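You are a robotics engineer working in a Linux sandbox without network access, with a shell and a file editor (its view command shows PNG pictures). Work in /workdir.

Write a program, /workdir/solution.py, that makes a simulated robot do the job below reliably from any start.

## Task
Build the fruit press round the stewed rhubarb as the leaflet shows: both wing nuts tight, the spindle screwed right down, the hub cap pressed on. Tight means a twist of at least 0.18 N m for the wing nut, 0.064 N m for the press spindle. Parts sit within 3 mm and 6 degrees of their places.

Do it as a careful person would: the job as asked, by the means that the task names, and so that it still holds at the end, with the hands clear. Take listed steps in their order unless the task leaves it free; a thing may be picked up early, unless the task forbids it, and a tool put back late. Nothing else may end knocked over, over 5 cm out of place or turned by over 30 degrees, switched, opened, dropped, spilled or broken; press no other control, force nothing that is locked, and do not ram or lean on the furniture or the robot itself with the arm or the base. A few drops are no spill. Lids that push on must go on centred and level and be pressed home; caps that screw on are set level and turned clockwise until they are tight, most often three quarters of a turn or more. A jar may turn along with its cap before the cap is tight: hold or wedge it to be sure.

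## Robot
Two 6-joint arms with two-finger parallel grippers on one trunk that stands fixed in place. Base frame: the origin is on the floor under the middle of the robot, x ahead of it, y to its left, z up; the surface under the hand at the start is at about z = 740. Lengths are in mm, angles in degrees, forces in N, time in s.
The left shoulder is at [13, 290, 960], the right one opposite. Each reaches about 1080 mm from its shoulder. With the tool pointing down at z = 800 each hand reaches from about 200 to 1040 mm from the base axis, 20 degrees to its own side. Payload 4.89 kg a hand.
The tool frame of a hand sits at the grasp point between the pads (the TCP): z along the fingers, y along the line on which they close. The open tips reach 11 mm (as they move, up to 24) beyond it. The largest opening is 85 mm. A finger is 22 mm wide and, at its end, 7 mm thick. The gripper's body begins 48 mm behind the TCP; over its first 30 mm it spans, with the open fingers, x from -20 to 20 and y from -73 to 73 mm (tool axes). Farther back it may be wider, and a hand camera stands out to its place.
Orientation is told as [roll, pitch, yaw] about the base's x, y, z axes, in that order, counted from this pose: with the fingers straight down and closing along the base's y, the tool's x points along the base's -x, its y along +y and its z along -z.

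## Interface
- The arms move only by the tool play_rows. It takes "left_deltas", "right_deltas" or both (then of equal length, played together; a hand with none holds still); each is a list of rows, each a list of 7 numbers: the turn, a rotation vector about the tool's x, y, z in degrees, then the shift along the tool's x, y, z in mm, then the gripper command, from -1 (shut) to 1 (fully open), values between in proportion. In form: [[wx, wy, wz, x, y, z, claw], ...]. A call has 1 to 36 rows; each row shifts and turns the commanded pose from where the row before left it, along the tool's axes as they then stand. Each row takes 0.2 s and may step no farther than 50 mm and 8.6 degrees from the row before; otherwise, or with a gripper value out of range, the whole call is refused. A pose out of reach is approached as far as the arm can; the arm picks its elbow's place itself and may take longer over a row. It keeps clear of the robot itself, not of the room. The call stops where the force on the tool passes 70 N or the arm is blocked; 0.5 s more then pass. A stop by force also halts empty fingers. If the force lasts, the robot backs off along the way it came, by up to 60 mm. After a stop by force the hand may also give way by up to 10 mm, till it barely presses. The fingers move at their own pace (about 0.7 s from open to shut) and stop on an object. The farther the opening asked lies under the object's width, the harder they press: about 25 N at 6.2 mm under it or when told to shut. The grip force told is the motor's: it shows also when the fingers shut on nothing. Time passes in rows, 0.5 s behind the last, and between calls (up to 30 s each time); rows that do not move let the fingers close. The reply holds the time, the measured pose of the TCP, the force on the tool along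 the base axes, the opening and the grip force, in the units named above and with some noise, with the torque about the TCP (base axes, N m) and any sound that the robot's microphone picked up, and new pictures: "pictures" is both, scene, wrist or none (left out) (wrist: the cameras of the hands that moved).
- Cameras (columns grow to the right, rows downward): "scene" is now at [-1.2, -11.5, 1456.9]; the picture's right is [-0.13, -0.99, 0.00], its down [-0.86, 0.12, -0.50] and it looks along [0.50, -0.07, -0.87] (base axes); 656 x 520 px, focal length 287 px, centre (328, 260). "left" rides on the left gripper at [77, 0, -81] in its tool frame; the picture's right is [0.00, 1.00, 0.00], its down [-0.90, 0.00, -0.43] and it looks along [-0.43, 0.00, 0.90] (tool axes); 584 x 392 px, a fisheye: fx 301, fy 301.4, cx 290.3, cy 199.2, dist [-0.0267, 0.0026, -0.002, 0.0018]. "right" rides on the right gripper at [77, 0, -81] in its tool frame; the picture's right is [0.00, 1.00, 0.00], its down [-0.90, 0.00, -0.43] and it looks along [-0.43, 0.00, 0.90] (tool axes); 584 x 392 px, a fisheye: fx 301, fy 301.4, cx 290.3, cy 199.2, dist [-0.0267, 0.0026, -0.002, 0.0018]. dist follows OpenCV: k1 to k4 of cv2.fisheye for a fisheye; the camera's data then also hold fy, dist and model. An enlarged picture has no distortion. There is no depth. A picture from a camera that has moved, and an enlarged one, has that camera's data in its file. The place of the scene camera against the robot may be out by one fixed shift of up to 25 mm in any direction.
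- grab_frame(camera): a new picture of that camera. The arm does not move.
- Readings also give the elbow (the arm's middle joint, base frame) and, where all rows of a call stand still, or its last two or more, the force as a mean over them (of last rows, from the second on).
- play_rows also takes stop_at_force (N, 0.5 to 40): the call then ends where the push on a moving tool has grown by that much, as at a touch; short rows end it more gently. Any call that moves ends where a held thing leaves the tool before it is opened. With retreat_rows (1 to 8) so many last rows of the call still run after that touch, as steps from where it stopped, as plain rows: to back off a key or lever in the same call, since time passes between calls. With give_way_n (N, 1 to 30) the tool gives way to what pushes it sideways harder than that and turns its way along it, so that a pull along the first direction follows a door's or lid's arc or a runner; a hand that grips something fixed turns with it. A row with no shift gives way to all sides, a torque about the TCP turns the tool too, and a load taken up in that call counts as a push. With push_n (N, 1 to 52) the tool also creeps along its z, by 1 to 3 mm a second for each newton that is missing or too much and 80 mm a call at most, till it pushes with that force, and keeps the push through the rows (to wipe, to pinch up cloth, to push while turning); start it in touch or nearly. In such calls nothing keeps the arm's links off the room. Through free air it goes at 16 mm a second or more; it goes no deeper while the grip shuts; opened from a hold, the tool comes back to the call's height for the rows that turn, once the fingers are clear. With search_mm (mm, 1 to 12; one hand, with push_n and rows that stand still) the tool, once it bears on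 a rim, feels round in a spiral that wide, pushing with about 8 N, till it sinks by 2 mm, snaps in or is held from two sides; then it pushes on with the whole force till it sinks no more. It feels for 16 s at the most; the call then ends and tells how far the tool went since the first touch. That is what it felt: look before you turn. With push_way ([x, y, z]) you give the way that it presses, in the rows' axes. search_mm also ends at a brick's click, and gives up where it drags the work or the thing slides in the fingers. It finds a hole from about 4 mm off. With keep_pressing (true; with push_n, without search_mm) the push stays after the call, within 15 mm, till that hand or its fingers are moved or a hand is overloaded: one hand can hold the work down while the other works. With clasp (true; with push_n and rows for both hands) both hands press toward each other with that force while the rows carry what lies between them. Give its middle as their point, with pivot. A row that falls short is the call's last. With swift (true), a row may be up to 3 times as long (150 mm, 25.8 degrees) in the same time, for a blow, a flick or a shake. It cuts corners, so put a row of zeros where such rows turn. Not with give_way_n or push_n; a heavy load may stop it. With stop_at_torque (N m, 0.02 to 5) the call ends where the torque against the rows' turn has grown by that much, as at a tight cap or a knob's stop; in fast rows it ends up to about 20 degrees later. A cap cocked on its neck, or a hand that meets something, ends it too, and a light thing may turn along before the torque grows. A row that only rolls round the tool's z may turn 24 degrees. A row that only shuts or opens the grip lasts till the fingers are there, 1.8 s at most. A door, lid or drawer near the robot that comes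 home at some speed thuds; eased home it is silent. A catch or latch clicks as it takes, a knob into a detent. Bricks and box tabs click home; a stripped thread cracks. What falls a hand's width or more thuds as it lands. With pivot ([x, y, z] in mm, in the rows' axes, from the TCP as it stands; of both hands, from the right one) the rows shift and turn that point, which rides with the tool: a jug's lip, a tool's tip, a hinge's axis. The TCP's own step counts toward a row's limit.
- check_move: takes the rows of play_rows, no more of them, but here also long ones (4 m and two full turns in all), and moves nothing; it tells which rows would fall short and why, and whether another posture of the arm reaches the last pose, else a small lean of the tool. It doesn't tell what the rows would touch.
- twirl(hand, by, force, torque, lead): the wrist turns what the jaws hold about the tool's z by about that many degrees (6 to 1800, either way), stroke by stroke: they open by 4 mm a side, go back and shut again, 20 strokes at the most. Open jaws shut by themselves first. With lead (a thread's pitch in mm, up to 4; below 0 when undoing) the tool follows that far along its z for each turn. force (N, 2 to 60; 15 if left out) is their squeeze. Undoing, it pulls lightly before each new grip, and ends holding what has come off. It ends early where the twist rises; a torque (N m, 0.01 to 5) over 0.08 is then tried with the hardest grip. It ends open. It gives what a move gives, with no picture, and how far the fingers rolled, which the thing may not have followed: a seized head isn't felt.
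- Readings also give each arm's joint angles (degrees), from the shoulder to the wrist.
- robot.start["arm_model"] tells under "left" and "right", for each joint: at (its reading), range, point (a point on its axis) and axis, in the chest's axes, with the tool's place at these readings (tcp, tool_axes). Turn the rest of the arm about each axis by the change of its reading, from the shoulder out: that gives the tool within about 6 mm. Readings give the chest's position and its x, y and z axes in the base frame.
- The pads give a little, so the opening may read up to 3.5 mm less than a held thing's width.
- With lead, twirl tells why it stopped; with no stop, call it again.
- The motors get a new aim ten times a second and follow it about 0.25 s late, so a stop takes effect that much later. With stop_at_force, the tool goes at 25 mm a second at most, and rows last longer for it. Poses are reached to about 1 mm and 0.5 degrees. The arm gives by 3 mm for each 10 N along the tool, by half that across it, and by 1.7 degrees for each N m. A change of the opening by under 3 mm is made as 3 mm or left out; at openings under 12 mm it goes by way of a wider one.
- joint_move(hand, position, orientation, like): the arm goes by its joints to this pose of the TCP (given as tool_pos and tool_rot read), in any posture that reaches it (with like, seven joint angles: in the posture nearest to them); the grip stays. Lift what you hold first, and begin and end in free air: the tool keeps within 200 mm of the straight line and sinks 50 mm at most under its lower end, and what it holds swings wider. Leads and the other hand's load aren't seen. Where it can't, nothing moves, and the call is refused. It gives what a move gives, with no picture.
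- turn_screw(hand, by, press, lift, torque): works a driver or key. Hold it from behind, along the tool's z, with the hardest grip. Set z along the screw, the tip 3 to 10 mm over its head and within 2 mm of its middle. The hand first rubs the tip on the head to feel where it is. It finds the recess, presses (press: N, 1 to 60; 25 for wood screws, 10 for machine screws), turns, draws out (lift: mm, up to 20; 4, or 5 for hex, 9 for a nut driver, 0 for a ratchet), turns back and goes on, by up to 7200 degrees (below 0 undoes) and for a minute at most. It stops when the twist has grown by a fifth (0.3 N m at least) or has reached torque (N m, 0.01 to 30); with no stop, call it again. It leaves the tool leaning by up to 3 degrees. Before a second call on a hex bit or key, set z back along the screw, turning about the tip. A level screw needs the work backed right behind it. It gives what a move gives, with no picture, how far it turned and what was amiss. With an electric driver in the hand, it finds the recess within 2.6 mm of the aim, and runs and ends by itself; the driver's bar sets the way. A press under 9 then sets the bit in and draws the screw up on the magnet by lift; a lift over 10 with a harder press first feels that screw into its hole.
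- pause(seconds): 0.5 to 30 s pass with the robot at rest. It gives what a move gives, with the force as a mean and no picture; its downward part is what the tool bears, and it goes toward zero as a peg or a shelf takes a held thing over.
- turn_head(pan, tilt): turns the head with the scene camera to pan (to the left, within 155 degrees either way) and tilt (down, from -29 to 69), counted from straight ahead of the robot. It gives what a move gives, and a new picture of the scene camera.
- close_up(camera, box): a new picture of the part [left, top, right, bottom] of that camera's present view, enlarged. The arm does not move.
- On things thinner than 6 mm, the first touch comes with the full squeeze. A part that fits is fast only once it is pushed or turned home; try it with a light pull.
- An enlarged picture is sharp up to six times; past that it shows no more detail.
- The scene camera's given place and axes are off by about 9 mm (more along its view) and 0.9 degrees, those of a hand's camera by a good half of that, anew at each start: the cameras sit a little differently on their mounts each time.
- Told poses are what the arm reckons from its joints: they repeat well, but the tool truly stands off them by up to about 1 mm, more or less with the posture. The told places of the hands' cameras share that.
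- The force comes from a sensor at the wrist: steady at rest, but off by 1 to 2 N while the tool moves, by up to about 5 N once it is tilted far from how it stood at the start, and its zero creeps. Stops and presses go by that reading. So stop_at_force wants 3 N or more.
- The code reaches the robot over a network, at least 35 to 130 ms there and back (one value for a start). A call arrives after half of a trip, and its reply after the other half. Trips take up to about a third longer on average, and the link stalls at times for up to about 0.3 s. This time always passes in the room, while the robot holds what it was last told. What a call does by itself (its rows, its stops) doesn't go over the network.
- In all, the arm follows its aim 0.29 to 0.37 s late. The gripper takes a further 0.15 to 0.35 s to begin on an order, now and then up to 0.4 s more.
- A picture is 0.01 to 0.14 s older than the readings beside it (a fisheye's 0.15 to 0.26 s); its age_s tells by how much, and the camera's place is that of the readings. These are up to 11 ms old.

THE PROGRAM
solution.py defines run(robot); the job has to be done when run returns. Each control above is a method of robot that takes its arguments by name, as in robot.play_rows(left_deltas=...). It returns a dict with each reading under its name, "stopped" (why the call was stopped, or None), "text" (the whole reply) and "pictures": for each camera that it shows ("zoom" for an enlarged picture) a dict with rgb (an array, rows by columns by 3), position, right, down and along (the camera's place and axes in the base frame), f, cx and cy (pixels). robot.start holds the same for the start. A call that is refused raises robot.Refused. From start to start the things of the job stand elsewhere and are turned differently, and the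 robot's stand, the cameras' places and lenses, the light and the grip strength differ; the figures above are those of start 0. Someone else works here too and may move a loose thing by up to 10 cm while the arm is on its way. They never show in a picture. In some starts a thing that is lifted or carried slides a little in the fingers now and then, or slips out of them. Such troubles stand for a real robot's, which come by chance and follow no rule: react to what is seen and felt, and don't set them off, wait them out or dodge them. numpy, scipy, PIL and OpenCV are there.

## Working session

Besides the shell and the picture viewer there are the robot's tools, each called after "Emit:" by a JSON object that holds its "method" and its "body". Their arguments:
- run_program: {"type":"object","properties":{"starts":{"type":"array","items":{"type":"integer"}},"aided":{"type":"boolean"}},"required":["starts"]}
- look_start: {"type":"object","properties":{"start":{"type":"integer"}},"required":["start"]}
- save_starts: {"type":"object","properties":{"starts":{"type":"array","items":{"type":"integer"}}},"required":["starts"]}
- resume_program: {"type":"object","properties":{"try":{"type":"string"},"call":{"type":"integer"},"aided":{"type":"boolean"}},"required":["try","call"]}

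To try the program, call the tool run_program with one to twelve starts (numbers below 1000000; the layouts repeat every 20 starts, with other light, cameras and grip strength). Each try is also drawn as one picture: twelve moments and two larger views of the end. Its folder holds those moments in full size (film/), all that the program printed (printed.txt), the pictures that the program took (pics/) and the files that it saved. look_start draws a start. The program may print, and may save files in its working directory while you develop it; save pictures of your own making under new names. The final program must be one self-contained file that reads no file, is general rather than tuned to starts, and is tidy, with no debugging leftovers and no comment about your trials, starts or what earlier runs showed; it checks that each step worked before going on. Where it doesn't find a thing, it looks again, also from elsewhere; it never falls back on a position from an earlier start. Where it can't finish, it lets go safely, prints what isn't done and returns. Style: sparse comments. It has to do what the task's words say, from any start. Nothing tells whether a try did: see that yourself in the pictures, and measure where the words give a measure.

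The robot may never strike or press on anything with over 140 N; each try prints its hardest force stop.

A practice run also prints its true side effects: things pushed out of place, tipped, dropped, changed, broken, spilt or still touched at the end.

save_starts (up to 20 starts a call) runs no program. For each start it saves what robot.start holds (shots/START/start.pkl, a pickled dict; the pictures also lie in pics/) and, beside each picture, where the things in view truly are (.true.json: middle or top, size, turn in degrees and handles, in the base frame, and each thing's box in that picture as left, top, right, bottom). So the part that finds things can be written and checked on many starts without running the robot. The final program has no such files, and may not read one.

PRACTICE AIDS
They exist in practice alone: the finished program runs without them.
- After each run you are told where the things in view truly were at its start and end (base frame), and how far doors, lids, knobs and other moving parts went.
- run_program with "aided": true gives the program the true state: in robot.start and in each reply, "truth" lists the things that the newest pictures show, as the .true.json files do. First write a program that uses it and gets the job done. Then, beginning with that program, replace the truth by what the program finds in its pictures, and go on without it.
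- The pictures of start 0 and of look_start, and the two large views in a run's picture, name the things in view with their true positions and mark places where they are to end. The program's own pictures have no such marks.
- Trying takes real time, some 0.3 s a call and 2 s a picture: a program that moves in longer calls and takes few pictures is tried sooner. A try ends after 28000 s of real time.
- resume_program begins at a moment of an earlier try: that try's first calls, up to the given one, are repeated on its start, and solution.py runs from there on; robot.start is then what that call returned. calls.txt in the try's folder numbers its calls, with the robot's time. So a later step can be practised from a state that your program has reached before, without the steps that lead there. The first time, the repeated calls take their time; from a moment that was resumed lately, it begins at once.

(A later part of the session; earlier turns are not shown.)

```bash
cd /workdir; cat src/10_geometry.py src/15_arm.py
```

```text
"""Builds the fruit press of the leaflet with two arms and their hand cameras."""
import functools
import itertools

import cv2
import numpy as np
from scipy.spatial.transform import Rotation

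UP = np.array([0.0, 0.0, 1.0])
DOWN = np.diag([-1.0, 1.0, -1.0])


# ---------------------------------------------------------------- geometry

def rot(axis, degrees):
    axis = np.eye(3)['xyz'.index(axis)] if isinstance(axis, str) else unit(axis)
    x, y, z = axis
    k = np.array([[0, -z, y], [z, 0, -x], [-y, x, 0]])
    a = np.radians(degrees)
    return np.eye(3) + np.sin(a) * k + (1 - np.cos(a)) * k @ k


def unit(v):
    v = np.asarray(v, float)
    return v / np.maximum(np.linalg.norm(v, axis=-1, keepdims=True), 1e-12)


def pose(p=(0, 0, 0), R=None):
    T = np.eye(4)
    T[:3, 3] = p
    if R is not None:
        T[:3, :3] = R
    return T


def flat(x, y, z, yaw=0.0):
    return pose((x, y, z), rot('z', yaw))


def inv(T):
    return pose(-T[:3, :3].T @ T[:3, 3], T[:3, :3].T)


def apply(T, P):
    return np.asarray(P, float) @ T[:3, :3].T + T[:3, 3]


def shifted(T, d):
    return pose(T[:3, 3] + d, T[:3, :3])


def turned(T, degrees, centre, axis='z'):
    R = rot(axis, degrees)
    return pose(centre + R @ (T[:3, 3] - centre), R @ T[:3, :3])


def rotvec(R):
    return Rotation.from_matrix(R).as_rotvec(degrees=True)


def from_rotvec(v):
    return rot(v, np.linalg.norm(v)) if np.any(v) else np.eye(3)


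def angle_between(a, b):
    return np.degrees(np.arccos(np.clip(unit(a) @ unit(b), -1, 1)))


def wrap(a, period=360.0):
    return (a + period / 2) % period - period / 2


def heading(v):
    return np.degrees(np.arctan2(v[1], v[0]))


def yaw_of(T):
    return heading(T[:3, 0])


def tilt_of(T):
    return angle_between(T[:3, 2], UP)


def swing(a, b):
    """The smallest rotation that takes direction a to direction b."""
    axis = np.cross(a, b)
    return rot(axis, angle_between(a, b)) if np.linalg.norm(axis) > 1e-9 else np.eye(3)


def line_samples(a, b, spacing):
    length = np.linalg.norm(b - a)
    n = max(1, int(round(length / spacing)))
    inset = min(0.3, 1.0 / length)
    s = inset + (1 - 2 * inset) * (np.arange(n) + 0.5) / n
    return a + s[:, None] * (b - a), np.tile((b - a) / length, (n, 1))


class Prism:
    """A convex polygon (anticlockwise, in x and y) drawn out from z0 to z1."""

    def __init__(self, polygon, z0, z1, at=None, drawn=True):
        at = np.eye(4) if at is None else at
        polygon = np.asarray(polygon, float)
        n = len(polygon)
        self.corners = apply(at, np.vstack([np.c_[polygon, np.full(n, z)] for z in (z0, z1)]))
        side = np.roll(polygon, -1, 0) - polygon
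        normals = np.vstack([unit(np.c_[side[:, 1], -side[:, 0], np.zeros(n)]), -UP, UP])
        self.normals = normals @ at[:3, :3].T
        self.offsets = np.sum(self.normals * self.corners[list(range(n)) + [0, n]], 1)
        self.lines = [line for i in range(n) for line in (
            (i, (i + 1) % n, i, n), (n + i, n + (i + 1) % n, i, n + 1), (i, n + i, i, (i - 1) % n))]
        self.drawn = drawn

    def distance(self, P):
        return (P @ self.normals.T - self.offsets).max(-1)

    def crossed(self, P, eye):
        height = P @ self.normals.T - self.offsets + 0.2
        rate = (eye - P) @ self.normals.T
        t = -height / np.where(np.abs(rate) < 1e-9, 1e-9, rate)
        return np.where(rate < 0, t, 0).max(1).clip(0) < np.where(rate >= 0, t, 1).min(1).clip(None, 1)

    def edges(self, eye, spacing):
        facing = self.normals @ eye > self.offsets
        for a, b, f, g in self.lines:
            sharp = self.normals[f] @ self.normals[g] < 0.5
            if facing[f] != facing[g] or (facing[f] and sharp):
                yield line_samples(self.corners[a], self.corners[b], spacing)


def box(x, y, z0, z1, at=None, drawn=True):
    return Prism([(x[0], y[0]), (x[1], y[0]), (x[1], y[1]), (x[0], y[1])], z0, z1, at, drawn)


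class Tube:
    """A cylinder along z, with or without a bore; marks are further (radius, z) circles on it."""

    def __init__(self, radius, z0, z1, bore=0.0, xy=(0, 0), marks=(), drawn=True):
        self.radius, self.bore, self.z0, self.z1 = radius, bore, z0, z1
        self.origin = np.array([*xy, 0.0])
        self.circles = [(r, z) for r in (radius, bore) if r for z in (z0, z1)] + list(marks)
        a = np.arange(16) * np.pi / 8
        ring = radius * np.c_[np.cos(a), np.sin(a)]
        self.corners = np.vstack([np.c_[ring, np.full(16, z)] for z in (z0, z1)]) + self.origin
        self.drawn = drawn

    def distance(self, P):
        r = np.linalg.norm((P - self.origin)[..., :2], axis=-1)
        across = np.maximum(r - self.radius, self.bore - r if self.bore else -np.inf)
        along = np.maximum(self.z0 - P[..., 2], P[..., 2] - self.z1)
        return np.hypot(across.clip(0), along.clip(0)) + np.maximum(across, along).clip(None, 0)

    def crossed(self, P, eye):
        ray, P = eye - P, P - self.origin
        a = np.sum(ray[:, :2] ** 2, 1) + 1e-9
        b = np.sum(ray[:, :2] * P[:, :2], 1) / a

        def within(radius):
            half = np.sqrt((b * b - (np.sum(P[:, :2] ** 2, 1) - radius ** 2) / a).clip(0))
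            return -b - half, -b + half

        rise = np.where(np.abs(ray[:, 2]) < 1e-9, 1e-9, ray[:, 2])
        ends = np.sort([(self.z0 + 0.2 - P[:, 2]) / rise, (self.z1 - 0.2 - P[:, 2]) / rise], 0)
        enter, leave = within(self.radius - 0.2)
        enter, leave = np.maximum(enter, ends[0]).clip(0), np.minimum(leave, ends[1]).clip(None, 1)
        if not self.bore:
            return enter < leave
        hollow = within(self.bore + 0.2)
        return (enter < leave) & ((enter < hollow[0]) | (leave > hollow[1]))

    def edges(self, eye, spacing):
        for radius, z in self.circles:
            yield circle_samples(self.origin + z * UP, radius, spacing)
        eye = eye - self.origin
        reach = np.hypot(eye[0], eye[1])
        if reach > self.radius + 1 and self.z1 - self.z0 > 3:
            for sign in (-1, 1):
                a = np.arctan2(eye[1], eye[0]) + sign * np.arccos(self.radius / reach)
                foot = self.origin + self.radius * np.array([np.cos(a), np.sin(a), 0])
                yield line_samples(foot + self.z0 * UP, foot + self.z1 * UP, spacing)


class Ring(Tube):
    """A torus round z."""

    def __init__(self, radius, z, girth):
        super().__init__(radius + 0.7 * girth, z - 0.7 * girth, z + 0.7 * girth, radius - 0.7 * girth)
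        self.core, self.girth = (z * UP, radius), girth
        self.corners = Tube(radius + girth, max(0, z - girth), z + girth).corners

    def edges(self, eye, spacing):
        P, tangent = circle_samples(*self.core, spacing)
        aside = self.girth * unit(np.cross(tangent, eye - P))
        return [(P + aside, tangent), (P - aside, tangent)]


def circle_samples(centre, radius, spacing):
    n = max(16, int(2 * np.pi * radius / spacing))
    a = 2 * np.pi * np.arange(n) / n
    c, s, o = np.cos(a), np.sin(a), np.zeros(n)
    return centre + radius * np.c_[c, s, o], np.c_[-s, c, o]


class Shape:
    """Solids, and circles (x, y, z, radius) that show on them."""

    def __init__(self, solids, circles=(), spacing=1.5):
        self.solids, self.circles, self.spacing = solids, circles, spacing
        self.corners = np.vstack([s.corners for s in solids])
        self.middle = (self.corners.min(0) + self.corners.max(0)) / 2
        self.reach = np.linalg.norm(self.corners - self.middle, axis=1).max()

    def filling(self, step):
        spans = [np.arange(a + step / 2, b, step) for a, b in zip(self.corners.min(0), self.corners.max(0))]
        P = np.stack(np.meshgrid(*spans), -1).reshape(-1, 3)
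        return P[self.distance(P) < 0] if len(P) else P

    def cloud(self):
        return np.vstack([self.corners, self.filling(max(4.0, self.reach / 10))])

    def distance(self, P):
        return np.min([s.distance(P) for s in self.solids], 0)

    def hides(self, P, eye):
        ray = unit(eye - P)
        near = np.linalg.norm(np.cross(self.middle - P, ray), axis=1) < self.reach
        hidden = np.zeros(len(P), bool)
        if near.any():
            hidden[near] = np.any([s.crossed(P[near], eye) for s in self.solids], 0)
        return hidden

    def edges(self, eye):
        """Points and tangents of the edges that an eye sees."""
        found = [e for s in self.solids if s.drawn for e in s.edges(eye, self.spacing)]
        found += [circle_samples(np.array(c[:3], float), c[3], self.spacing) for c in self.circles]
        P, tangent = np.vstack([e[0] for e in found]), np.vstack([e[1] for e in found])
        seen = ~self.hides(P, eye)
        return P[seen], tangent[seen]


# ---------------------------------------------------------------- the arms' build

SIDE = {'left': 1, 'right': -1}
LENS = np.array([77.0, 0.0, -81.0])
GAZE = np.array([-0.4307, 0.0, 0.9024])
UPPER_ARM, FOREARM, WRIST_OFFSET, WRIST_LINK, TOOL_LENGTH = 425.0, 392.0, 134.0, 100.0, 242.0
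JOINT_RANGE = np.array([[-170, 170], [-95, 112], [2, 164], [-66, 273], [25, 155], [-175, 175]])


def arm_base(hand):
    return np.array([60.0, 420.0 * SIDE[hand], 960.0])


def solve_arm(hand, T):
    """Joint angles and link points for tool poses (n, 4, 4); nan where they are out of reach."""
    s, base = SIDE[hand], arm_base(hand)
    x, z = T[:, :3, 0], T[:, :3, 2]
    wrist = T[:, :3, 3] - TOOL_LENGTH * z
    d = wrist - base
    with np.errstate(invalid='ignore'):
        pan = np.arctan2(d[:, 1], d[:, 0]) + s * np.arcsin(WRIST_OFFSET / np.hypot(d[:, 0], d[:, 1]))
        ahead = np.c_[np.cos(pan), np.sin(pan), 0 * pan]
        across = np.c_[-np.sin(pan), np.cos(pan), 0 * pan]
        link = unit(np.cross(z, across))
        knuckle = wrist - WRIST_LINK * link
        out, up = np.sum((knuckle - base) * ahead, 1), knuckle[:, 2] - base[2]
        bend = np.arccos((out ** 2 + up ** 2 - UPPER_ARM ** 2 - FOREARM ** 2) / (2 * UPPER_ARM * FOREARM))
    lift = np.arctan2(out, up) - np.arctan2(FOREARM * np.sin(bend), UPPER_ARM + FOREARM * np.cos(bend))
    droop = np.arctan2(-link[:, 2], np.sum(link * ahead, 1))
    sway = np.pi / 2 + s * np.arcsin(np.sum(z * across, 1).clip(-1, 1))
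    roll = -s * np.arctan2(np.sum(np.cross(-link, x) * z, 1), -np.sum(link * x, 1))
    q = np.degrees(np.c_[-s * pan, lift, bend, lift + bend - droop, sway, roll])
    elbow = base + UPPER_ARM * (np.sin(lift)[:, None] * ahead + np.cos(lift)[:, None] * UP)
    inward = -s * WRIST_OFFSET * across
    points = dict(shoulder=base + inward, upper_elbow=elbow + inward, elbow=elbow,
                  forearm_end=knuckle - inward, knuckle=knuckle, wrist=wrist, flange=wrist + 150 * z)
    return q, points


def tool_turn(hand, q):
    """The tool's orientation at these joint angles."""
    s = SIDE[hand]
    return (rot('z', -s * q[0]) @ rot('y', q[1] + q[2] - q[3]) @ rot('x', s * (q[4] - 90))
            @ rot('z', s * q[5]) @ DOWN)


def segment_distance(P, a, b):
    ab = b - a
    t = (np.sum((P - a) * ab, -1) / np.sum(ab * ab, -1)).clip(0, 1)
    return np.linalg.norm(P - a - t[..., None] * ab, axis=-1)
```

```bash
cd /workdir; cat src/20_parts.py
```

```text
# ---------------------------------------------------------------- the parts, as measured on the kit

TABLE_HEIGHT, MAT_THICKNESS = 740.0, 9.0
PLATE_TOP, PAN_FLOOR, RHUBARB, SHOULDER, STUD_TOP = 24.0, 28.0, 73.0, 126.0, 181.5
POST, BLOCK_OFFSET = 100.0, 20.0
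UPRIGHT, LYING, FLIPPED = np.eye(3), rot('x', 90), rot('x', 180)
ROUND = 0


def arc(radius, angles):
    return radius * np.c_[np.cos(np.radians(angles)), np.sin(np.radians(angles))]


def spun(degrees):
    return pose(R=rot('z', degrees))


class Pinch:
    """A place for the pads: its middle, the headings on which they may close, and how deep the tips go."""

    def __init__(self, middle, headings, width, depths, cost=0.0, leans=(0, 15, 30, 45, 60)):
        self.middle, self.headings, self.width = np.array(middle, float), headings, width
        self.depths, self.cost, self.leans = depths, cost, leans


ANY = range(0, 180, 15)


class Kind:
    """A sort of part. period: its symmetry about z; rests: how it may lie, the handiest first."""

    def __init__(self, name, colour, shape, period=ROUND, pinches=(), rests=(UPRIGHT,), reversible=False):
        self.name, self.colour, self.shape, self.period = name, colour, shape, period
        self.pinches, self.rests, self.reversible = pinches, rests, reversible

    def resting(self, R, xy, ground):
        """The pose with this orientation, its middle over xy and its lowest point on the ground."""
        middle = R @ self.shape.middle
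        return pose((*(xy - middle[:2]), ground - (self.shape.corners @ R[2]).min()), R)

    def turns(self, rest, step):
        """The orientations that look different while it lies that way."""
        span = self.period if abs(rest[2, 2]) > 0.9 else 180 if self.reversible else 360
        n = max(1, int(np.ceil(span / step)))
        return [rot('z', span * i / n) @ rest for i in range(n)]


def wall_pinches(radius, z, width, depth, step):
    return [Pinch((*arc(radius, a)[0], z), [a], width, [depth], leans=(0, 15)) for a in range(0, 360, step)]


def bar_pinches(y, z, width, depths, offset):
    return [Pinch((x, y, z), [90], width, depths, abs(x)) for x in (0, -offset, offset)]


WING = [(7.5, 1.3), (15.4, 4.1), (20.8, 13.1), (20, 21.6), (14.6, 21.7), (7.5, 11.4)]

MAT = Kind('mat', 'blue', Shape([box((-410.4, 410.4), (-163.8, 163.8), -MAT_THICKNESS, 0)], spacing=6), 180)
LEAFLET = Kind('leaflet', 'grey', Shape(
    [box((-219, 219), (0, 310), -2, 0, pose(R=rot('x', 53))),
     Prism([(6, 0), (230, 0), (172, 236)], -207, 207, pose(R=rot('z', 90) @ LYING), drawn=False)], spacing=6), 360)
BASE = Kind('base', 'red', Shape(
    [box((-120, 120), (-85, 85), 3, 19.5), box((-115, 115), (-80, 80), 0, PLATE_TOP, drawn=False)]
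    + [box((75, 88), (-3, 3), PLATE_TOP, 32, spun(a), drawn=False) for a in range(45, 360, 90)]
    + [tube for x in (-POST, POST) for tube in (
        Tube(12, PLATE_TOP, 28.7, xy=(x, 0), drawn=False), Tube(7.5, 19, 122, xy=(x, 0)),
        Tube(8, 120, 125.6, xy=(x, 0), drawn=False), Tube(3.8, 125, 179.3, xy=(x, 0)))],
    [(x, 0, z, r) for x in (-POST, POST) for z, r in ((28.7, 12), (125.6, 8))], 2.5), 180)
STAND = Kind('spindle stand', 'wood', Shape([box((-20, 20), (-20, 20), 0, 32)], [(0, 0, 32, 7.7)]), 90)
REST = Kind('washer rest', 'wood', Shape([box((-22, 22), (-5, 5), 0, 8)], spacing=1), 180)
PAN = Kind('juice pan', 'grey', Shape(
    [Tube(74.3, 0, 24, 71), Tube(71, 0, 4, drawn=False)]
    + [box((56.5, 60), (-3.5, 3.5), 4, 10, spun(a)) for a in range(0, 360, 60)], spacing=2),
    60, wall_pinches(72.6, 16, 4, 8, 30))
BASKET = Kind('basket', 'warm', Shape(
    [box((48.5, 55.2), (-6.7, 6.7), 0, 75, spun(a)) for a in range(0, 360, 20)]
    + [Tube(48.5, 0, 45, drawn=False)], spacing=4), 20, wall_pinches(51.8, 62, 6.5, 11, 20))
BOARD = Kind('half-round board', 'wood', Shape(
    [Prism(arc(46, np.linspace(1.3, 178.7, 13)), 0, 12), box((-32.7, 32.7), (13, 27), 12, 31)], spacing=2),
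    360, bar_pinches(20, 23, 14, [7.5, 3], 12))
BLOCK = Kind('pressing block', 'brown', Shape([box((-40, 40), (-10, 10), 0, 20)]),
             180, bar_pinches(0, 11, 20, [7, 3], 15))
PAD = Kind('pressure pad', 'black', Shape([Tube(29, 0, 14, marks=[(8, 14)])]),
           ROUND, [Pinch((0, 0, 7), ANY, 58, [4.5, 2])])
COLLAR = Kind('spacer collar', 'black', Shape([Tube(11, 0, 24, 5)], spacing=1),
              ROUND, [Pinch((0, 0, 12), ANY, 22, [6, 3])], (UPRIGHT, LYING), True)
BEAM = Kind('cross beam', 'red', Shape(
    [box((-118, 118), (-17, 17), 0, 20)],
    [(0, 0, 20, 13), (0, 0, 20, 7), (POST, 0, 20, 4.7), (-POST, 0, 20, 4.7)], 2),
    180, bar_pinches(0, 11, 34, [7, 3], 15))
WASHER = Kind('washer', 'mirror', Shape([Tube(12, 0, 3, 4.7)], spacing=1),
              ROUND, [Pinch((0, 0, 1.5), ANY, 24, [2.5, 1], leans=[0])], reversible=True)
NUT = Kind('wing nut', 'gold', Shape(
    [Tube(8.25, 0, 12.2, 5)] + [Prism(WING, -1.6, 1.6, pose(R=rot('z', a) @ LYING)) for a in (0, 180)], spacing=1),
    180, [Pinch((0, 0, 16.5), [0], 41.5, [8], leans=(0, 15, 30))], (UPRIGHT, LYING))
SPINDLE = Kind('spindle', 'mirror', Shape(
    [Tube(3.5, 0, 14), Tube(6.2, 14, 48), Tube(15, 48, 64), Tube(4.5, 64, 96)], spacing=1),
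    ROUND, [Pinch((0, 0, 56), ANY, 30, [7, 4]), Pinch((0, 0, 32), ANY, 12, [6], 200, [0]),
            Pinch((0, 0, 80), ANY, 9, [6], 220, [0])], (UPRIGHT, LYING))
WHEEL = Kind('hand wheel', 'black', Shape(
    [Tube(13, 0, 22, 5.3), Ring(39.7, 3, 4.5)]
    + [box((13, 35.5), (-2.9, 2.9), 2.2, 7.6, spun(a)) for a in range(0, 360, 60)]),
    60, [Pinch((0, 0, 16), ANY, 26, [6, 3], leans=(0, 15, 30))])
CAP = Kind('hub cap', 'gold', Shape([Tube(11, 0, 13.4)], spacing=1),
           ROUND, [Pinch((0, 0, 7), ANY, 22, [4.5, 2])], (UPRIGHT, LYING))
KIT = {PAN: 1, BASKET: 1, BEAM: 1, WHEEL: 1, PAD: 1, BOARD: 2, BLOCK: 2, STAND: 1, SPINDLE: 1,
       NUT: 2, CAP: 1, COLLAR: 2, REST: 2, WASHER: 2}


class Thing:
    def __init__(self, kind, T):
        self.kind, self.shape, self.T = kind, kind.shape, T
        self.fitted = False

    @property
    def middle(self):
        return apply(self.T, self.shape.middle)

    @property
    def top(self):
        return apply(self.T, self.shape.corners)[:, 2].max()

    @property
    def bottom(self):
        return apply(self.T, self.shape.corners)[:, 2].min()

    def distance(self, P):
        return self.shape.distance(apply(inv(self.T), P))


def reach_of_tips(opening):
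    """How far the finger tips stand beyond the TCP: they swing forward as they shut."""
    return np.sqrt(57.5 ** 2 - (opening / 2 - 5.5) ** 2) - 33


def finger_outline(opening):
    """One finger as convex polygons in the tool's y and z, each with its half width."""
    y, z = opening / 2, reach_of_tips(opening)
    knuckle = (55 + opening / 12, -63 - opening / 3.5)
    return [([(y, z), (y, z - 38), (y + 7, z - 38), (y + 7, z)], 11),
            ([(y + 7, z - 18), (y + 7, z - 50), (y + 32, z - 52), (y + 14, z - 34)], 13.5),
            ([(y + 2, z - 40), (6, -80), (knuckle[0] + 7, knuckle[1] - 8), (knuckle[0] + 7, knuckle[1] + 4),
              (y + 32, z - 48)], 19.5)]


@functools.lru_cache(None)
def fingers(opening):
    side_view = np.array([[0.0, 0, 1], [1, 0, 0], [0, 1, 0]])
    solids = [Prism(polygon, -half, half, pose(R=rot('z', a) @ side_view))
              for a in (0, 180) for polygon, half in finger_outline(opening)]
    return Shape(solids + [box((-20, 20), (-30, 30), -80, -48), Tube(38, -150, -70)])
```

```bash
cd /workdir; cat src/30_vision.py src/35_detect.py src/36_scene.py
```

```text
# ---------------------------------------------------------------- seeing

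class View:
    """A picture, with the (shape, pose) pairs that may hide things in it. The mount applies on every use."""

    def __init__(self, picture, tool, mount, gripper=()):
        self.rgb = picture['rgb']
        self.image = cv2.GaussianBlur(self.rgb.astype(np.float32), (0, 0), 0.9)
        self.tool, self.mount, self.gripper, self.blockers = tool, mount, list(gripper), []
        u, _, vt = np.linalg.svd(np.c_[picture['right'], picture['down'], picture['along']])
        self.in_tool = inv(tool) @ pose(picture['position'], u @ vt)
        self.f = np.array([picture['f'], picture.get('fy', picture['f'])])
        self.centre = np.array([picture['cx'], picture['cy']]) - 0.5
        self.dist = picture['dist'] if picture.get('model') == 'fisheye' else None
        self.size = np.array(self.rgb.shape[1::-1])

    @property
    def frame(self):
        return self.tool @ self.mount @ self.in_tool

    @property
    def eye(self):
        return self.frame[:3, 3]

    def project(self, P):
        c = apply(inv(self.frame), P)
        if self.dist is None:
            return self.centre + self.f * c[..., :2] / c[..., 2:].clip(1e-3)
        r = np.linalg.norm(c[..., :2], axis=-1, keepdims=True).clip(1e-9)
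        theta = np.arctan2(r, c[..., 2:])
        bent = theta * (1 + sum(k * theta ** (2 * i + 2) for i, k in enumerate(self.dist)))
        return self.centre + self.f * c[..., :2] / r * bent

    def scale(self, p):
        """Pixels to a millimetre at the point p."""
        return self.f[0] / np.linalg.norm(p - self.eye)

    def shows(self, P, margin=3):
        uv = self.project(P)
        seen = np.all((uv > margin) & (uv < self.size - 1 - margin), 1)
        for shape, T in self.gripper + self.blockers:
            back = inv(T)
            seen[seen] = ~shape.hides(apply(back, P[seen]), apply(back, self.eye))
        return seen

    def sample(self, uv, image=None):
        uv = np.asarray(uv, np.float32)
        grid = uv if uv.ndim == 3 else uv[None]
        image = self.image if image is None else image
        out = cv2.remap(image, grid[..., 0], grid[..., 1], cv2.INTER_LINEAR, borderMode=cv2.BORDER_REPLICATE)
        return out if uv.ndim == 3 else out[0]

    def outline(self, shape, T):
        """Visible edge points, their pixels, normals, and the pixels moved along these for each mm."""
        P, tangent = shape.edges(apply(inv(T), self.eye))
        P, tangent = apply(T, P), tangent @ T[:3, :3].T
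        uv = self.project(P)
        slope = np.stack([self.project(P + 0.1 * e) - uv for e in np.eye(3)], -1) / 0.1
        along = np.einsum('nij,nj->ni', slope, tangent)
        keep = self.shows(P) & (np.linalg.norm(along, axis=1) > 0.25 * self.scale(T[:3, 3]))
        normal = unit(along[keep][:, ::-1] * [1, -1])
        return P[keep], uv[keep], normal, slope[keep]

    def edge_offsets(self, uv, normal, reach):
        """How far along each normal the likeliest edge lies, and how clear it is (0 to 1)."""
        step = max(1.0, reach / 10)
        n = int(np.ceil(reach / step)) + 2
        s = np.arange(-n, n + 1) * step
        along = normal[:, ::-1] * [1, -1]
        line = uv[:, None] + s[None, :, None] * normal[:, None]
        profile = np.mean([self.sample(line + k * along[:, None]) for k in (-3, -1.5, 0, 1.5, 3)], 0)
        level = profile.mean(2)
        rise = np.linalg.norm(profile[:, 2:] - profile[:, :-2], axis=2) / (level[:, 1:-1] + 40)
        left, mid, right = rise[:, :-2], rise[:, 1:-1], rise[:, 2:]
        clear = ((mid - 0.025) / (mid + 0.06)).clip(0) * (mid >= left) * (mid > right)
        best = np.argmax(clear * np.exp(-0.5 * (s[2:-2] / (0.7 * reach)) ** 2), 1)
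        i = np.arange(len(uv))
        a, b, c = left[i, best], mid[i, best], right[i, best]
        between = (0.5 * (a - c) / np.minimum(a - 2 * b + c, -1e-9)).clip(-0.5, 0.5)
        return s[2:-2][best] + step * between, clear[i, best]


def among(views, things):
    for view in views:
        view.blockers = [(thing.shape, thing.T) for thing in things]
    return views


def nudged(T, d, centre):
    """T shifted by d[:3] and turned by d[3:] (radians) about a centre."""
    R = from_rotvec(np.degrees(d[3:]))
    return pose(centre + d[:3] + R @ (T[:3, 3] - centre), R @ T[:3, :3])


def edge_terms(view, shape, T, reach):
    """Edge points, mm of edge shift for each mm of their motion, the shifts seen, and weights."""
    P, uv, normal, slope = view.outline(shape, T)
    if len(P) == 0:
        return np.zeros((0, 3)), np.zeros((0, 3)), np.zeros(0), np.zeros(0)
    scale = view.scale(apply(T, shape.middle))
    offset, clear = view.edge_offsets(uv, normal, max(2.0, reach * scale))
    return P, np.einsum('ni,nij->nj', normal, slope) / scale, offset / scale, clear


def robust_step(J, miss, weight, stiffness, strain, reach):
    """Least squares with Cauchy weights, under springs that are already strained."""
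    d = np.zeros(J.shape[1])
    for k in range(5):
        width = reach * (0.6, 0.4, 0.3, 0.25, 0.25)[k]
        w = weight / (1 + ((miss - J @ d) / width) ** 2)
        d = np.linalg.solve(J.T @ (J * w[:, None]) + stiffness, J.T @ (w * miss) - stiffness @ strain)
    return d


def fit(views, shape, T, slack, reaches=(2.5, 1.6, 1.0, 0.7), axes=np.eye(3), anchor=None):
    """Refines a pose on the edges: (support, pose). slack: the shifts (mm) and turns it may take on the axes."""
    anchor = T if anchor is None else anchor
    frame = np.kron(np.eye(2), axes)
    stiffness = frame @ np.diag(np.r_[slack[:3], np.radians(slack[3:])] ** -2.0) @ frame.T
    for reach in reaches:
        centre = apply(T, shape.middle)
        P, pull, miss, weight = map(np.concatenate, zip(*[edge_terms(v, shape, T, reach) for v in views]))
        strain = np.r_[centre - apply(anchor, shape.middle), np.radians(rotvec(T[:3, :3] @ anchor[:3, :3].T))]
        J = np.c_[pull, np.cross(P - centre, pull)]
        T = nudged(T, robust_step(J, miss, weight, stiffness, strain, reach), centre)
    return support(views, shape, T), T


def best_of(scored):
    return max(scored, key=lambda pair: pair[0])


def support(views, shape, T, within=0.5):
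    """The share of the visible edges that the pictures bear out."""
    hits = []
    for view in views:
        near = max(within, 1.0 / view.scale(T[:3, 3]))
        _, _, miss, clear = edge_terms(view, shape, T, near * 1.3)
        hits.append((np.abs(miss) < near) * (clear * 3).clip(0, 1))
    hits = np.concatenate(hits)
    return hits.sum() / max(len(hits), 25)


def search(view, shape, poses, shifts, blur):
    """The best of the poses under each of the shifts (rows of mm), by the edges met; blur in mm."""
    sigma = max(1.0, blur * view.scale(poses[0][:3, 3]))
    image = cv2.GaussianBlur(view.image, (0, 0), sigma)
    gain = sigma / (image.mean(2, keepdims=True) + 40) / 8
    gx, gy = cv2.Sobel(image, -1, 1, 0) * gain, cv2.Sobel(image, -1, 0, 1) * gain
    tensor = np.dstack([(gx * gx).sum(2), 2 * (gx * gy).sum(2), (gy * gy).sum(2)])
    found = []
    for T in poses:
        _, uv, normal, slope = (a[::max(1, len(a) // 250)] for a in view.outline(shape, T))
        if len(uv) < 10:
            continue
        t = view.sample(uv[None] + np.einsum('nij,sj->sni', slope, shifts), tensor)
        nx, ny = normal.T
        across = t[..., 0] * nx * nx + t[..., 1] * nx * ny + t[..., 2] * ny * ny
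        strength = np.sqrt((2.5 * across - 1.5 * (t[..., 0] + t[..., 2])).clip(0))
        score = (strength / (strength + 0.04)).mean(1)
        found.append((score.max(), shifted(T, shifts[score.argmax()])))
    return sorted(found, key=lambda f: -f[0])


def grid(reach, step, a=(1, 0, 0), b=(0, 1, 0)):
    s = np.arange(-reach, reach + 1e-6, step)
    return np.array([i * np.asarray(a, float) + j * np.asarray(b, float) for i in s for j in s])


def calibrate(mount, sights, reaches=(2.5, 1.6, 1.0, 0.7, 0.6)):
    """Fits a camera's mount, in place, together with the level things [shape, pose, views] it saw."""
    n = len(sights)
    slack = np.r_[np.tile([50, 50, 20, 0.002, 0.002, 1], n), [6, 6, 6], [0.012] * 3]
    for reach in reaches:
        rows = []
        for i, (shape, T, views) in enumerate(sights):
            for view in views:
                P, pull, miss, weight = edge_terms(view, shape, T, reach)
                J = np.zeros((len(P), 6 * n + 6))
                J[:, 6 * i:6 * i + 6] = np.c_[pull, np.cross(P - T[:3, 3], pull)]
                local, lever = pull @ view.tool[:3, :3], apply(inv(view.tool), P) - LENS
                J[:, -6:] = -np.c_[local, np.cross(lever, local)]
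                rows.append((J, miss, weight))
        strain = np.zeros(6 * n + 6)
        strain[-6:] = np.r_[apply(mount, LENS) - LENS, np.radians(rotvec(mount[:3, :3]))]
        for i, (_, T, _) in enumerate(sights):
            strain[6 * i + 3:6 * i + 6] = np.cross(UP, T[:3, 2])
        d = robust_step(*map(np.concatenate, zip(*rows)), np.diag(slack ** -2.0), strain, reach)
        mount[:] = nudged(mount, d[-6:], LENS)
        for i, sight in enumerate(sights):
            sight[1] = nudged(sight[1], d[6 * i:6 * i + 6], sight[1][:3, 3])


MAT_COLOUR = np.array([83.0, 98.0, 120.0])
OPEN = (-999, 999)
COLOURS = {
    'red': ((-20, 11), (0.45, 2), (30, 999)), 'brown': ((5, 27), (0.22, 0.7), (30, 150)),
    'wood': ((21, 39), (0.35, 2), (70, 999)), 'warm': ((-25, 39), (0.25, 2), (30, 999)),
    'gold': ((37, 80), (0.25, 2), (30, 999)), 'black': (OPEN, (-1, 0.24), (-99, 84)),
    'blue': ((-170, -120), (0.18, 2), (30, 999)), 'grey': (OPEN, (-1, 0.19), (55, 999)), 'mirror': (OPEN, (-1, 0.3), (45, 999))}


def band(x, low, high, soft):
    return (np.minimum(x - low, high - x) / soft + 0.5).clip(0, 1)


def colour_map(view, colour):
    """How well each pixel has that colour, with the blue mat as the white balance."""
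    image = view.image
    blue = image[(image[..., 2] > 1.2 * image[..., 0]) & (image[..., 2] > 35)]
    reference = np.median(blue, 0) if len(blue) > 0.03 * image[..., 0].size else MAT_COLOUR
    h, s, v = cv2.split(cv2.cvtColor((image * MAT_COLOUR / reference).astype(np.float32), cv2.COLOR_RGB2HSV))
    hue, saturation, value = COLOURS[colour]
    match = band(wrap(h), *hue, 6) * band(s, *saturation, 0.1) * band(v, *value, 24)
    if colour == 'mirror':
        width = int(40 * view.scale(view.eye * [1, 1, 0] + TABLE_HEIGHT * UP)) * 2 + 1
        surround = cv2.medianBlur(view.rgb, min(width, 255)).astype(np.float32)
        change = np.log((image + 10) / (surround + 10))
        match *= (5 * np.ptp(change, axis=2) + 2 * np.abs(change.mean(2)) - 0.3).clip(0, 1)
    return match.astype(np.float32)


def template(kind, R, cell):
    """A kernel that weighs the part's outline from above against a strip round it."""
    n = int(kind.shape.reach / cell) + 5
    x, y = np.mgrid[-n:n + 1, -n:n + 1] * cell
    P = np.c_[x.ravel(), y.ravel(), np.full(x.size, -kind.shape.reach)] @ R + kind.shape.middle
    inside = kind.shape.hides(P, kind.shape.middle + 1e4 * R[2]).reshape(x.shape).astype(np.uint8)
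    strip = cv2.dilate(inside, np.ones((9, 9))) - cv2.dilate(inside, np.ones((3, 3)))
    return (inside / inside.sum() - strip / strip.sum()).astype(np.float32)


def blobs(views, kind, rest, low, high, z, count):
    """Places between low and high where the colour has the part's outline: (score, orientation, xy)."""
    cell = max(2.0, kind.shape.reach / 35)
    x, y = np.mgrid[low[0]:high[0]:cell, low[1]:high[1]:cell]
    P = np.c_[x.ravel(), y.ravel(), np.full(x.size, z)]
    total, weight = np.zeros(len(P)), np.full(len(P), 1e-6)
    for view in views:
        seen = cv2.erode(view.shows(P).reshape(x.shape).astype(np.uint8), np.ones((3, 3))).ravel() > 0
        if seen.any():
            steep = unit(view.eye - P[seen])[:, 2] ** 6
            uv = view.project(P).reshape(*x.shape, 2)
            total[seen] += steep * view.sample(uv, colour_map(view, kind.colour)).ravel()[seen]
            weight[seen] += steep
    chart = (total / weight).reshape(x.shape).astype(np.float32)
    turns = kind.turns(rest, min(20, 600 / kind.shape.reach))
    scores = np.array([cv2.filter2D(chart, -1, template(kind, R, cell)) for R in turns])
    best, found = scores.max(0), []
    while len(found) < count and best.max() > 0.12:
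        i = np.unravel_index(best.argmax(), best.shape)
        found.append((best[i], turns[scores[:, i[0], i[1]].argmax()], np.array([x[i], y[i]])))
        best[np.hypot(x - x[i], y - y[i]) < max(12, 0.5 * kind.shape.reach)] = 0
    return found


def sharpest(views, p):
    """The views that show the point, the steepest and nearest first."""
    return sorted((v for v in views if v.shows(p[None], 10)[0]),
                  key=lambda v: -v.scale(p) * unit(v.eye - p)[2] ** 2)


def settle(views, kind, T, reach, turn):
    """Searches round a rough pose on the edges, then fits it: (support, pose)."""
    shape, middle = kind.shape, apply(T, kind.shape.middle)
    views = (sharpest(views, middle) or views)[:3]
    if tilt_of(T) < 20 and kind.period <= 60:
        turn = kind.period / 2
    yaws = np.arange(-turn, turn + 1, min(4.0, 150 / shape.reach))
    poses = [turned(T, a, middle) for a in yaws]
    found = search(views[0], shape, poses, grid(reach, reach / 8), reach / 12)
    if not found:
        return 0.0, T
    T = found[0][1]
    starts, ray = [T], unit(views[0].eye - middle)
    for view in views[1:2]:
        if angle_between(view.eye - middle, ray) > 15:
            starts += [f[1] for f in search(view, shape, [T], np.arange(-12, 12.1, 0.75)[:, None] * ray, 0.6)]
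    return best_of([fit(views, shape, T, np.array([3, 3, 3, 3, 3, 4.0]), (3, 2, 1.5, 1)) for T in starts])


def detect(views, kind, low, high, ground, count=1):
    """Likely poses of a part between low and high, the best first: (score, pose)."""
    found = []
    for rest in kind.rests:
        height = apply(kind.resting(rest, np.zeros(2), 0), kind.shape.cloud)[:, 2].max()
        z = ground((low + high) / 2) + max(10, 0.7 * height)
        for match, R, xy in blobs(views, kind, rest, low, high, z, count + 3):
            T = kind.resting(R, xy, ground(xy))
            ends = [0] if abs(R[2, 2]) > 0.9 or kind.reversible else [0, 180]
            for start in [turned(T, a, apply(T, kind.shape.cloud.mean(0))) for a in ends]:
                share, T = settle(views, kind, start, 12, 9)
                found.append((share * np.sqrt(match), T))
    return sorted(found, key=lambda f: -f[0])


def find_base(view):
    """The base in a picture of the scene camera, whose height is known only roughly: (support, pose)."""
    level = TABLE_HEIGHT + MAT_THICKNESS
    fits = [(0.0, None)]
    for _, R, xy in blobs([view], BASE, UPRIGHT, (180, -600), (1100, 600), level + PLATE_TOP, 2):
        T = BASE.resting(R if R[0, 1] > 0 else rot('z', 180) @ R, xy, level)
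        ray = unit(view.eye - T[:3, 3])
        poses = [shifted(T @ spun(a), d * ray) for a in range(-6, 7, 2) for d in range(-45, 46, 15)]
        fits += [fit([view], BASE.shape, T, np.array([20, 20, 20, 0.1, 0.1, 5]), (8, 6, 4, 3))
                 for _, T in search(view, BASE.shape, poses, grid(24, 2), 2)[:3]]
    return best_of(fits)


def find_mat(view, base):
    middle = base[:2, 3]
    found = blobs([view], MAT, UPRIGHT, middle - 600, middle + 600, base[2, 3], 1)
    if not found:
        return 0.0, None
    _, R, xy = found[0]
    T = pose((*xy, base[2, 3]), R if R[0, 1] > 0 else rot('z', 180) @ R)
    T = search(view, MAT.shape, [T @ spun(a) for a in (-1, 0, 1)], grid(15, 3), 3)[0][1]
    return fit([view], MAT.shape, T, np.array([10, 10, 2, 0.3, 0.3, 3]), (8, 6, 4))


def find_leaflet(view, mat):
    poses = [mat @ flat(x, y, -MAT_THICKNESS, a)
             for x in range(-250, 251, 50) for y in (200, 250, 300) for a in range(-30, 31, 3)]
    return best_of([fit([view], LEAFLET.shape, T, np.array([20, 20, 1, 0.3, 0.3, 5]), (10, 8, 6, 4))
                    for _, T in search(view, LEAFLET.shape, poses, grid(24, 3), 3)[:5]])
```

```bash
cd /workdir; cat src/xarm.py; cat dev.py ds.py; cat t_det.py
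```

```text
import pickle, time
LOG=open('log.txt','w')
def log(*a): print(*a,file=LOG,flush=True)
np.set_printoptions(precision=1,suppress=True,linewidth=170)
def tool_at(p,yaw=0,pitch=0,roll=0): return pose(p,rot('z',yaw)@rot('y',pitch)@rot('x',roll)@DOWN)
class XArm:
    def __init__(s,robot,h):
        s.robot,s.h=robot,h; s.read(robot.start); s.aim=s.tool.copy(); s.opening=min(85,s.gap)
    def read(s,r):
        h=s.h; s.r=r
        s.tool=pose(r[h+'_tool_pos'],Rotation.from_euler('xyz',r[h+'_tool_rot'],degrees=True).as_matrix()@DOWN)
        s.gap=r[h+'_finger_gap']
    def show(s,tag=''):
        r=s.r;h=s.h
        extra=[l for l in r['text'].split('\n') if not l.startswith(('time','left_','right_','chest','head pan','left joints','right joints'))]
        log('%-10s'%tag,r['time'],r[h+'_tool_pos'],r[h+'_tool_rot'],'err',s.tool[:3,3]-s.aim[:3,3],'F',r[h+'_ft_force'],'T',r[h+'_torque'],'gap',r[h+'_finger_gap'],r[h+'_gripper_force'],'STOP' if r['stopped'] else '',[e[:150] for e in extra if 'changed by as much' not in e] or '')
    def rows(s,rows,**kw):
        s.read(s.robot.play_rows(**{s.h+'_deltas':[[float(x) for x in r] for r in rows]},**kw))
    def go(s,*goals,opening=None,step=48,settle=1,tag=None,resync=True,**kw):
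        if opening is not None: s.opening=opening
        claw=min(1,max(-1,s.opening/42.5-1)); rows=[]; start=s.aim.copy()
        for B in goals:
            A=s.aim; rv=rotvec(A[:3,:3].T@B[:3,:3]); d=B[:3,3]-A[:3,3]
            n=int(max(1,np.ceil(np.linalg.norm(d)/step),np.ceil(np.linalg.norm(rv)/8.3)))
            for i in range(n): rows.append(list(rv/n)+list((A[:3,:3]@from_rotvec(rv*i/n)).T@d/n)+[claw])
            s.aim=B.copy()
        rows+=[[0]*6+[claw]]*settle
        for k in range(0,len(rows),36):
            s.rows(rows[k:k+36],**kw)
            if s.r['stopped']: break
        if tag or s.r['stopped']: s.show(tag or 'STOP')
        if s.r['stopped'] or 'push_n' in kw:
            d=unit(s.aim[:3,3]-start[:3,3]) if np.linalg.norm(s.aim[:3,3]-start[:3,3])>.1 else s.aim[:3,2]
            if 'push_n' in kw or 'stop_at_torque' in kw: s.aim=s.tool.copy()
            else: s.aim=shifted(s.aim,d*((s.tool[:3,3]-s.aim[:3,3])@d))
    def rel(s,d,**kw): s.go(shifted(s.aim,np.array(d,float)),**kw)
    def grip(s,mm,tag='grip'):
        s.opening=mm; s.rows([[0]*6+[min(1,max(-1,mm/42.5-1))]]); s.show(tag)
    def over(s,T,z=1000,**kw):
        A=s.aim.copy(); A[2,3]=max(z,A[2,3]); B=T.copy(); B[2,3]=z
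        s.go(A,B,T,**kw)
    def zoom(s,P,size):
        v=np.array([[0,1,0],[-.9024,0,-.4307],[-.4307,0,.9024]])@(apply(inv(s.tool),np.array(P,float))-[76,0,-81])
        th=np.arctan2(np.hypot(v[0],v[1]),v[2]); u=301*th*v[:2]/max(1e-9,np.hypot(v[0],v[1]))+[290,199]
        w=size/np.linalg.norm(v)*301/2
        return s.robot.close_up(camera=s.h,box=[float(max(0,u[0]-w)),float(max(0,u[1]-w)),float(min(584,u[0]+w)),float(min(392,u[1]+w))])
    def held(s,size=120): return s.zoom(apply(s.tool,[0,0,25]),size)
def scene(robot,P,size):
    c=SCENE; d=np.array(P,float)-c['position']; z=d@c['along']; u=c['cx']+c['f']*(d@c['right'])/z; v=c['cy']+c['f']*(d@c['down'])/z; w=size/z*c['f']/2
    robot.close_up(camera='scene',box=[float(u-w),float(v-w*.8),float(u+w),float(v+w*.8)])
def tips(w): return 11+np.sqrt(57.5**2-(37-(85-w)/2)**2)-44

def truth(robot,h,name,near):
    r=robot.grab_frame(camera=h); t=r['truth']; t=t['things'] if isinstance(t,dict) else t
    c=[x for x in t if name in x['name']]
    x=min(c,key=lambda x:np.hypot(x['centre'][0]-near[0],x['centre'][1]-near[1])); log('truth',x); return x
import glob,pickle,sys,os
import numpy as np, cv2
np.set_printoptions(precision=2,suppress=True,linewidth=170)
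def load(*names):
    g={}
    for f in sorted(glob.glob('/workdir/src/[0-9]*.py')):
        if not names or any(os.path.basename(f).startswith(n) for n in names): exec(compile(open(f).read(),f,'exec'),g)
    return g
def overlay(view,items,color=(0,255,0)):
    im=view.rgb[...,::-1].copy()
    for shape,T in items:
        _,uv,_,_=view.outline(shape,T)
        for u in uv: cv2.circle(im,(int(round(u[0]*8)),int(round(u[1]*8))),6,color,-1,cv2.LINE_AA,3)
    return im
def sheet(ims,path,cols=3,w=500):
    ims=[cv2.resize(i,(w,int(i.shape[0]*w/i.shape[1])),interpolation=cv2.INTER_AREA) for i in ims]
    h=max(i.shape[0] for i in ims); ims=[np.pad(i,((0,h-i.shape[0]),(0,0),(0,0))) for i in ims]
    while len(ims)%cols: ims.append(np.zeros_like(ims[0]))
    cv2.imwrite(path,np.vstack([np.hstack(ims[i:i+cols]) for i in range(0,len(ims),cols)]))
from dev import *
import json
G=load('10','15','20','30','35','36'); globals().update(G)
STARTS=(22,23,24,25,26,27,28,30,31,32,33,35)
def truth(s):
    th={}
    for c in ('scene','left','right'):
        for t in json.load(open(f'/workdir/shots/{s%20}/pics/000_{c}.true.json'))['things']: th[(t['name'],tuple(t['centre']))]=t
    return list(th.values())
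def base_of(s):
    w=[t for t in truth(s) if 'washer' in t['name']]
    return np.array([w[0]['centre'][0]-55,max(t['centre'][1] for t in w)+170,749.])
def views(s):
    S=pickle.load(open(f'/workdir/runs/014_start{s}/shots.pkl','rb')); M={'left':np.eye(4),'right':np.eye(4)}; out=[]
    for x in S:
        v=View(x,x['tool'],M[x['hand']],[(fingers(x['gap']),x['tool'])]); v.tag,v.hand,v.gap=x['tag'],x['hand'],x['gap']; out.append(v)
    return out,M
from ds import *
import time
NAME={'cross beam':BEAM,'half-round board':BOARD,'pressing block':BLOCK,'pressure pad':PAD,'spacer collar':COLLAR,'thick washer':WASHER,'juice pan':PAN,'press basket':BASKET,'hand wheel':WHEEL,'press spindle':SPINDLE,'wing nut':NUT}
ims=[]
for s in map(int,sys.argv[1:]):
    t0=time.time(); V,M=views(s); B=base_of(s)
    for h,m in pickle.load(open(f'pics/M{s}.pkl','rb')).items(): M[h][:]=m
    vs=[v for v in V if v.tag=='survey']
    mat=Thing(MAT,flat(B[0]+44,B[1]+2,749,90)); things=[Thing(BASE,flat(*B,90))]
    def ground(xy):
        if mat.distance(np.array([[*xy,745.]]))[0]>0: return 740
        return 757 if any(t.kind is REST and t.distance(np.array([[*xy,753.]]))[0]<0 for t in things) else 749
    tr=truth(s); line=[]
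    for kind,n in KIT.items():
        f=detect(among(vs,things),kind,B[:2]+(-190,-540),B[:2]+(270,480),ground,n); got=[]; rest=[]
        for sc,T in f:
            t=Thing(kind,T)
            if any(np.linalg.norm(t.middle-o.middle)<0.6*kind.shape.reach for o in got): continue
            if len(got)<n: got.append(t); t.sc=sc
            else: rest.append(sc)
        things+=got; e=[]
        for t in got:
            c=[np.linalg.norm(t.middle-x['centre']) for x in tr if NAME[x['name']] is kind]
            e.append('%.2f'%t.sc+('/%.0f'%min(c) if c else '')+('!!' if c and min(c)>7 else ''))
        line.append(kind.name.split()[-1]+' '+' '.join(e)+(' (%.2f)'%rest[0] if rest else ''))
    print(s,round(time.time()-t0),'; '.join(line),flush=True)
    ims+=[overlay(v,[(t.shape,t.T) for t in things]) for v in among(vs,[])]
sheet(ims[:12],'pics/a.png',4,480)
```

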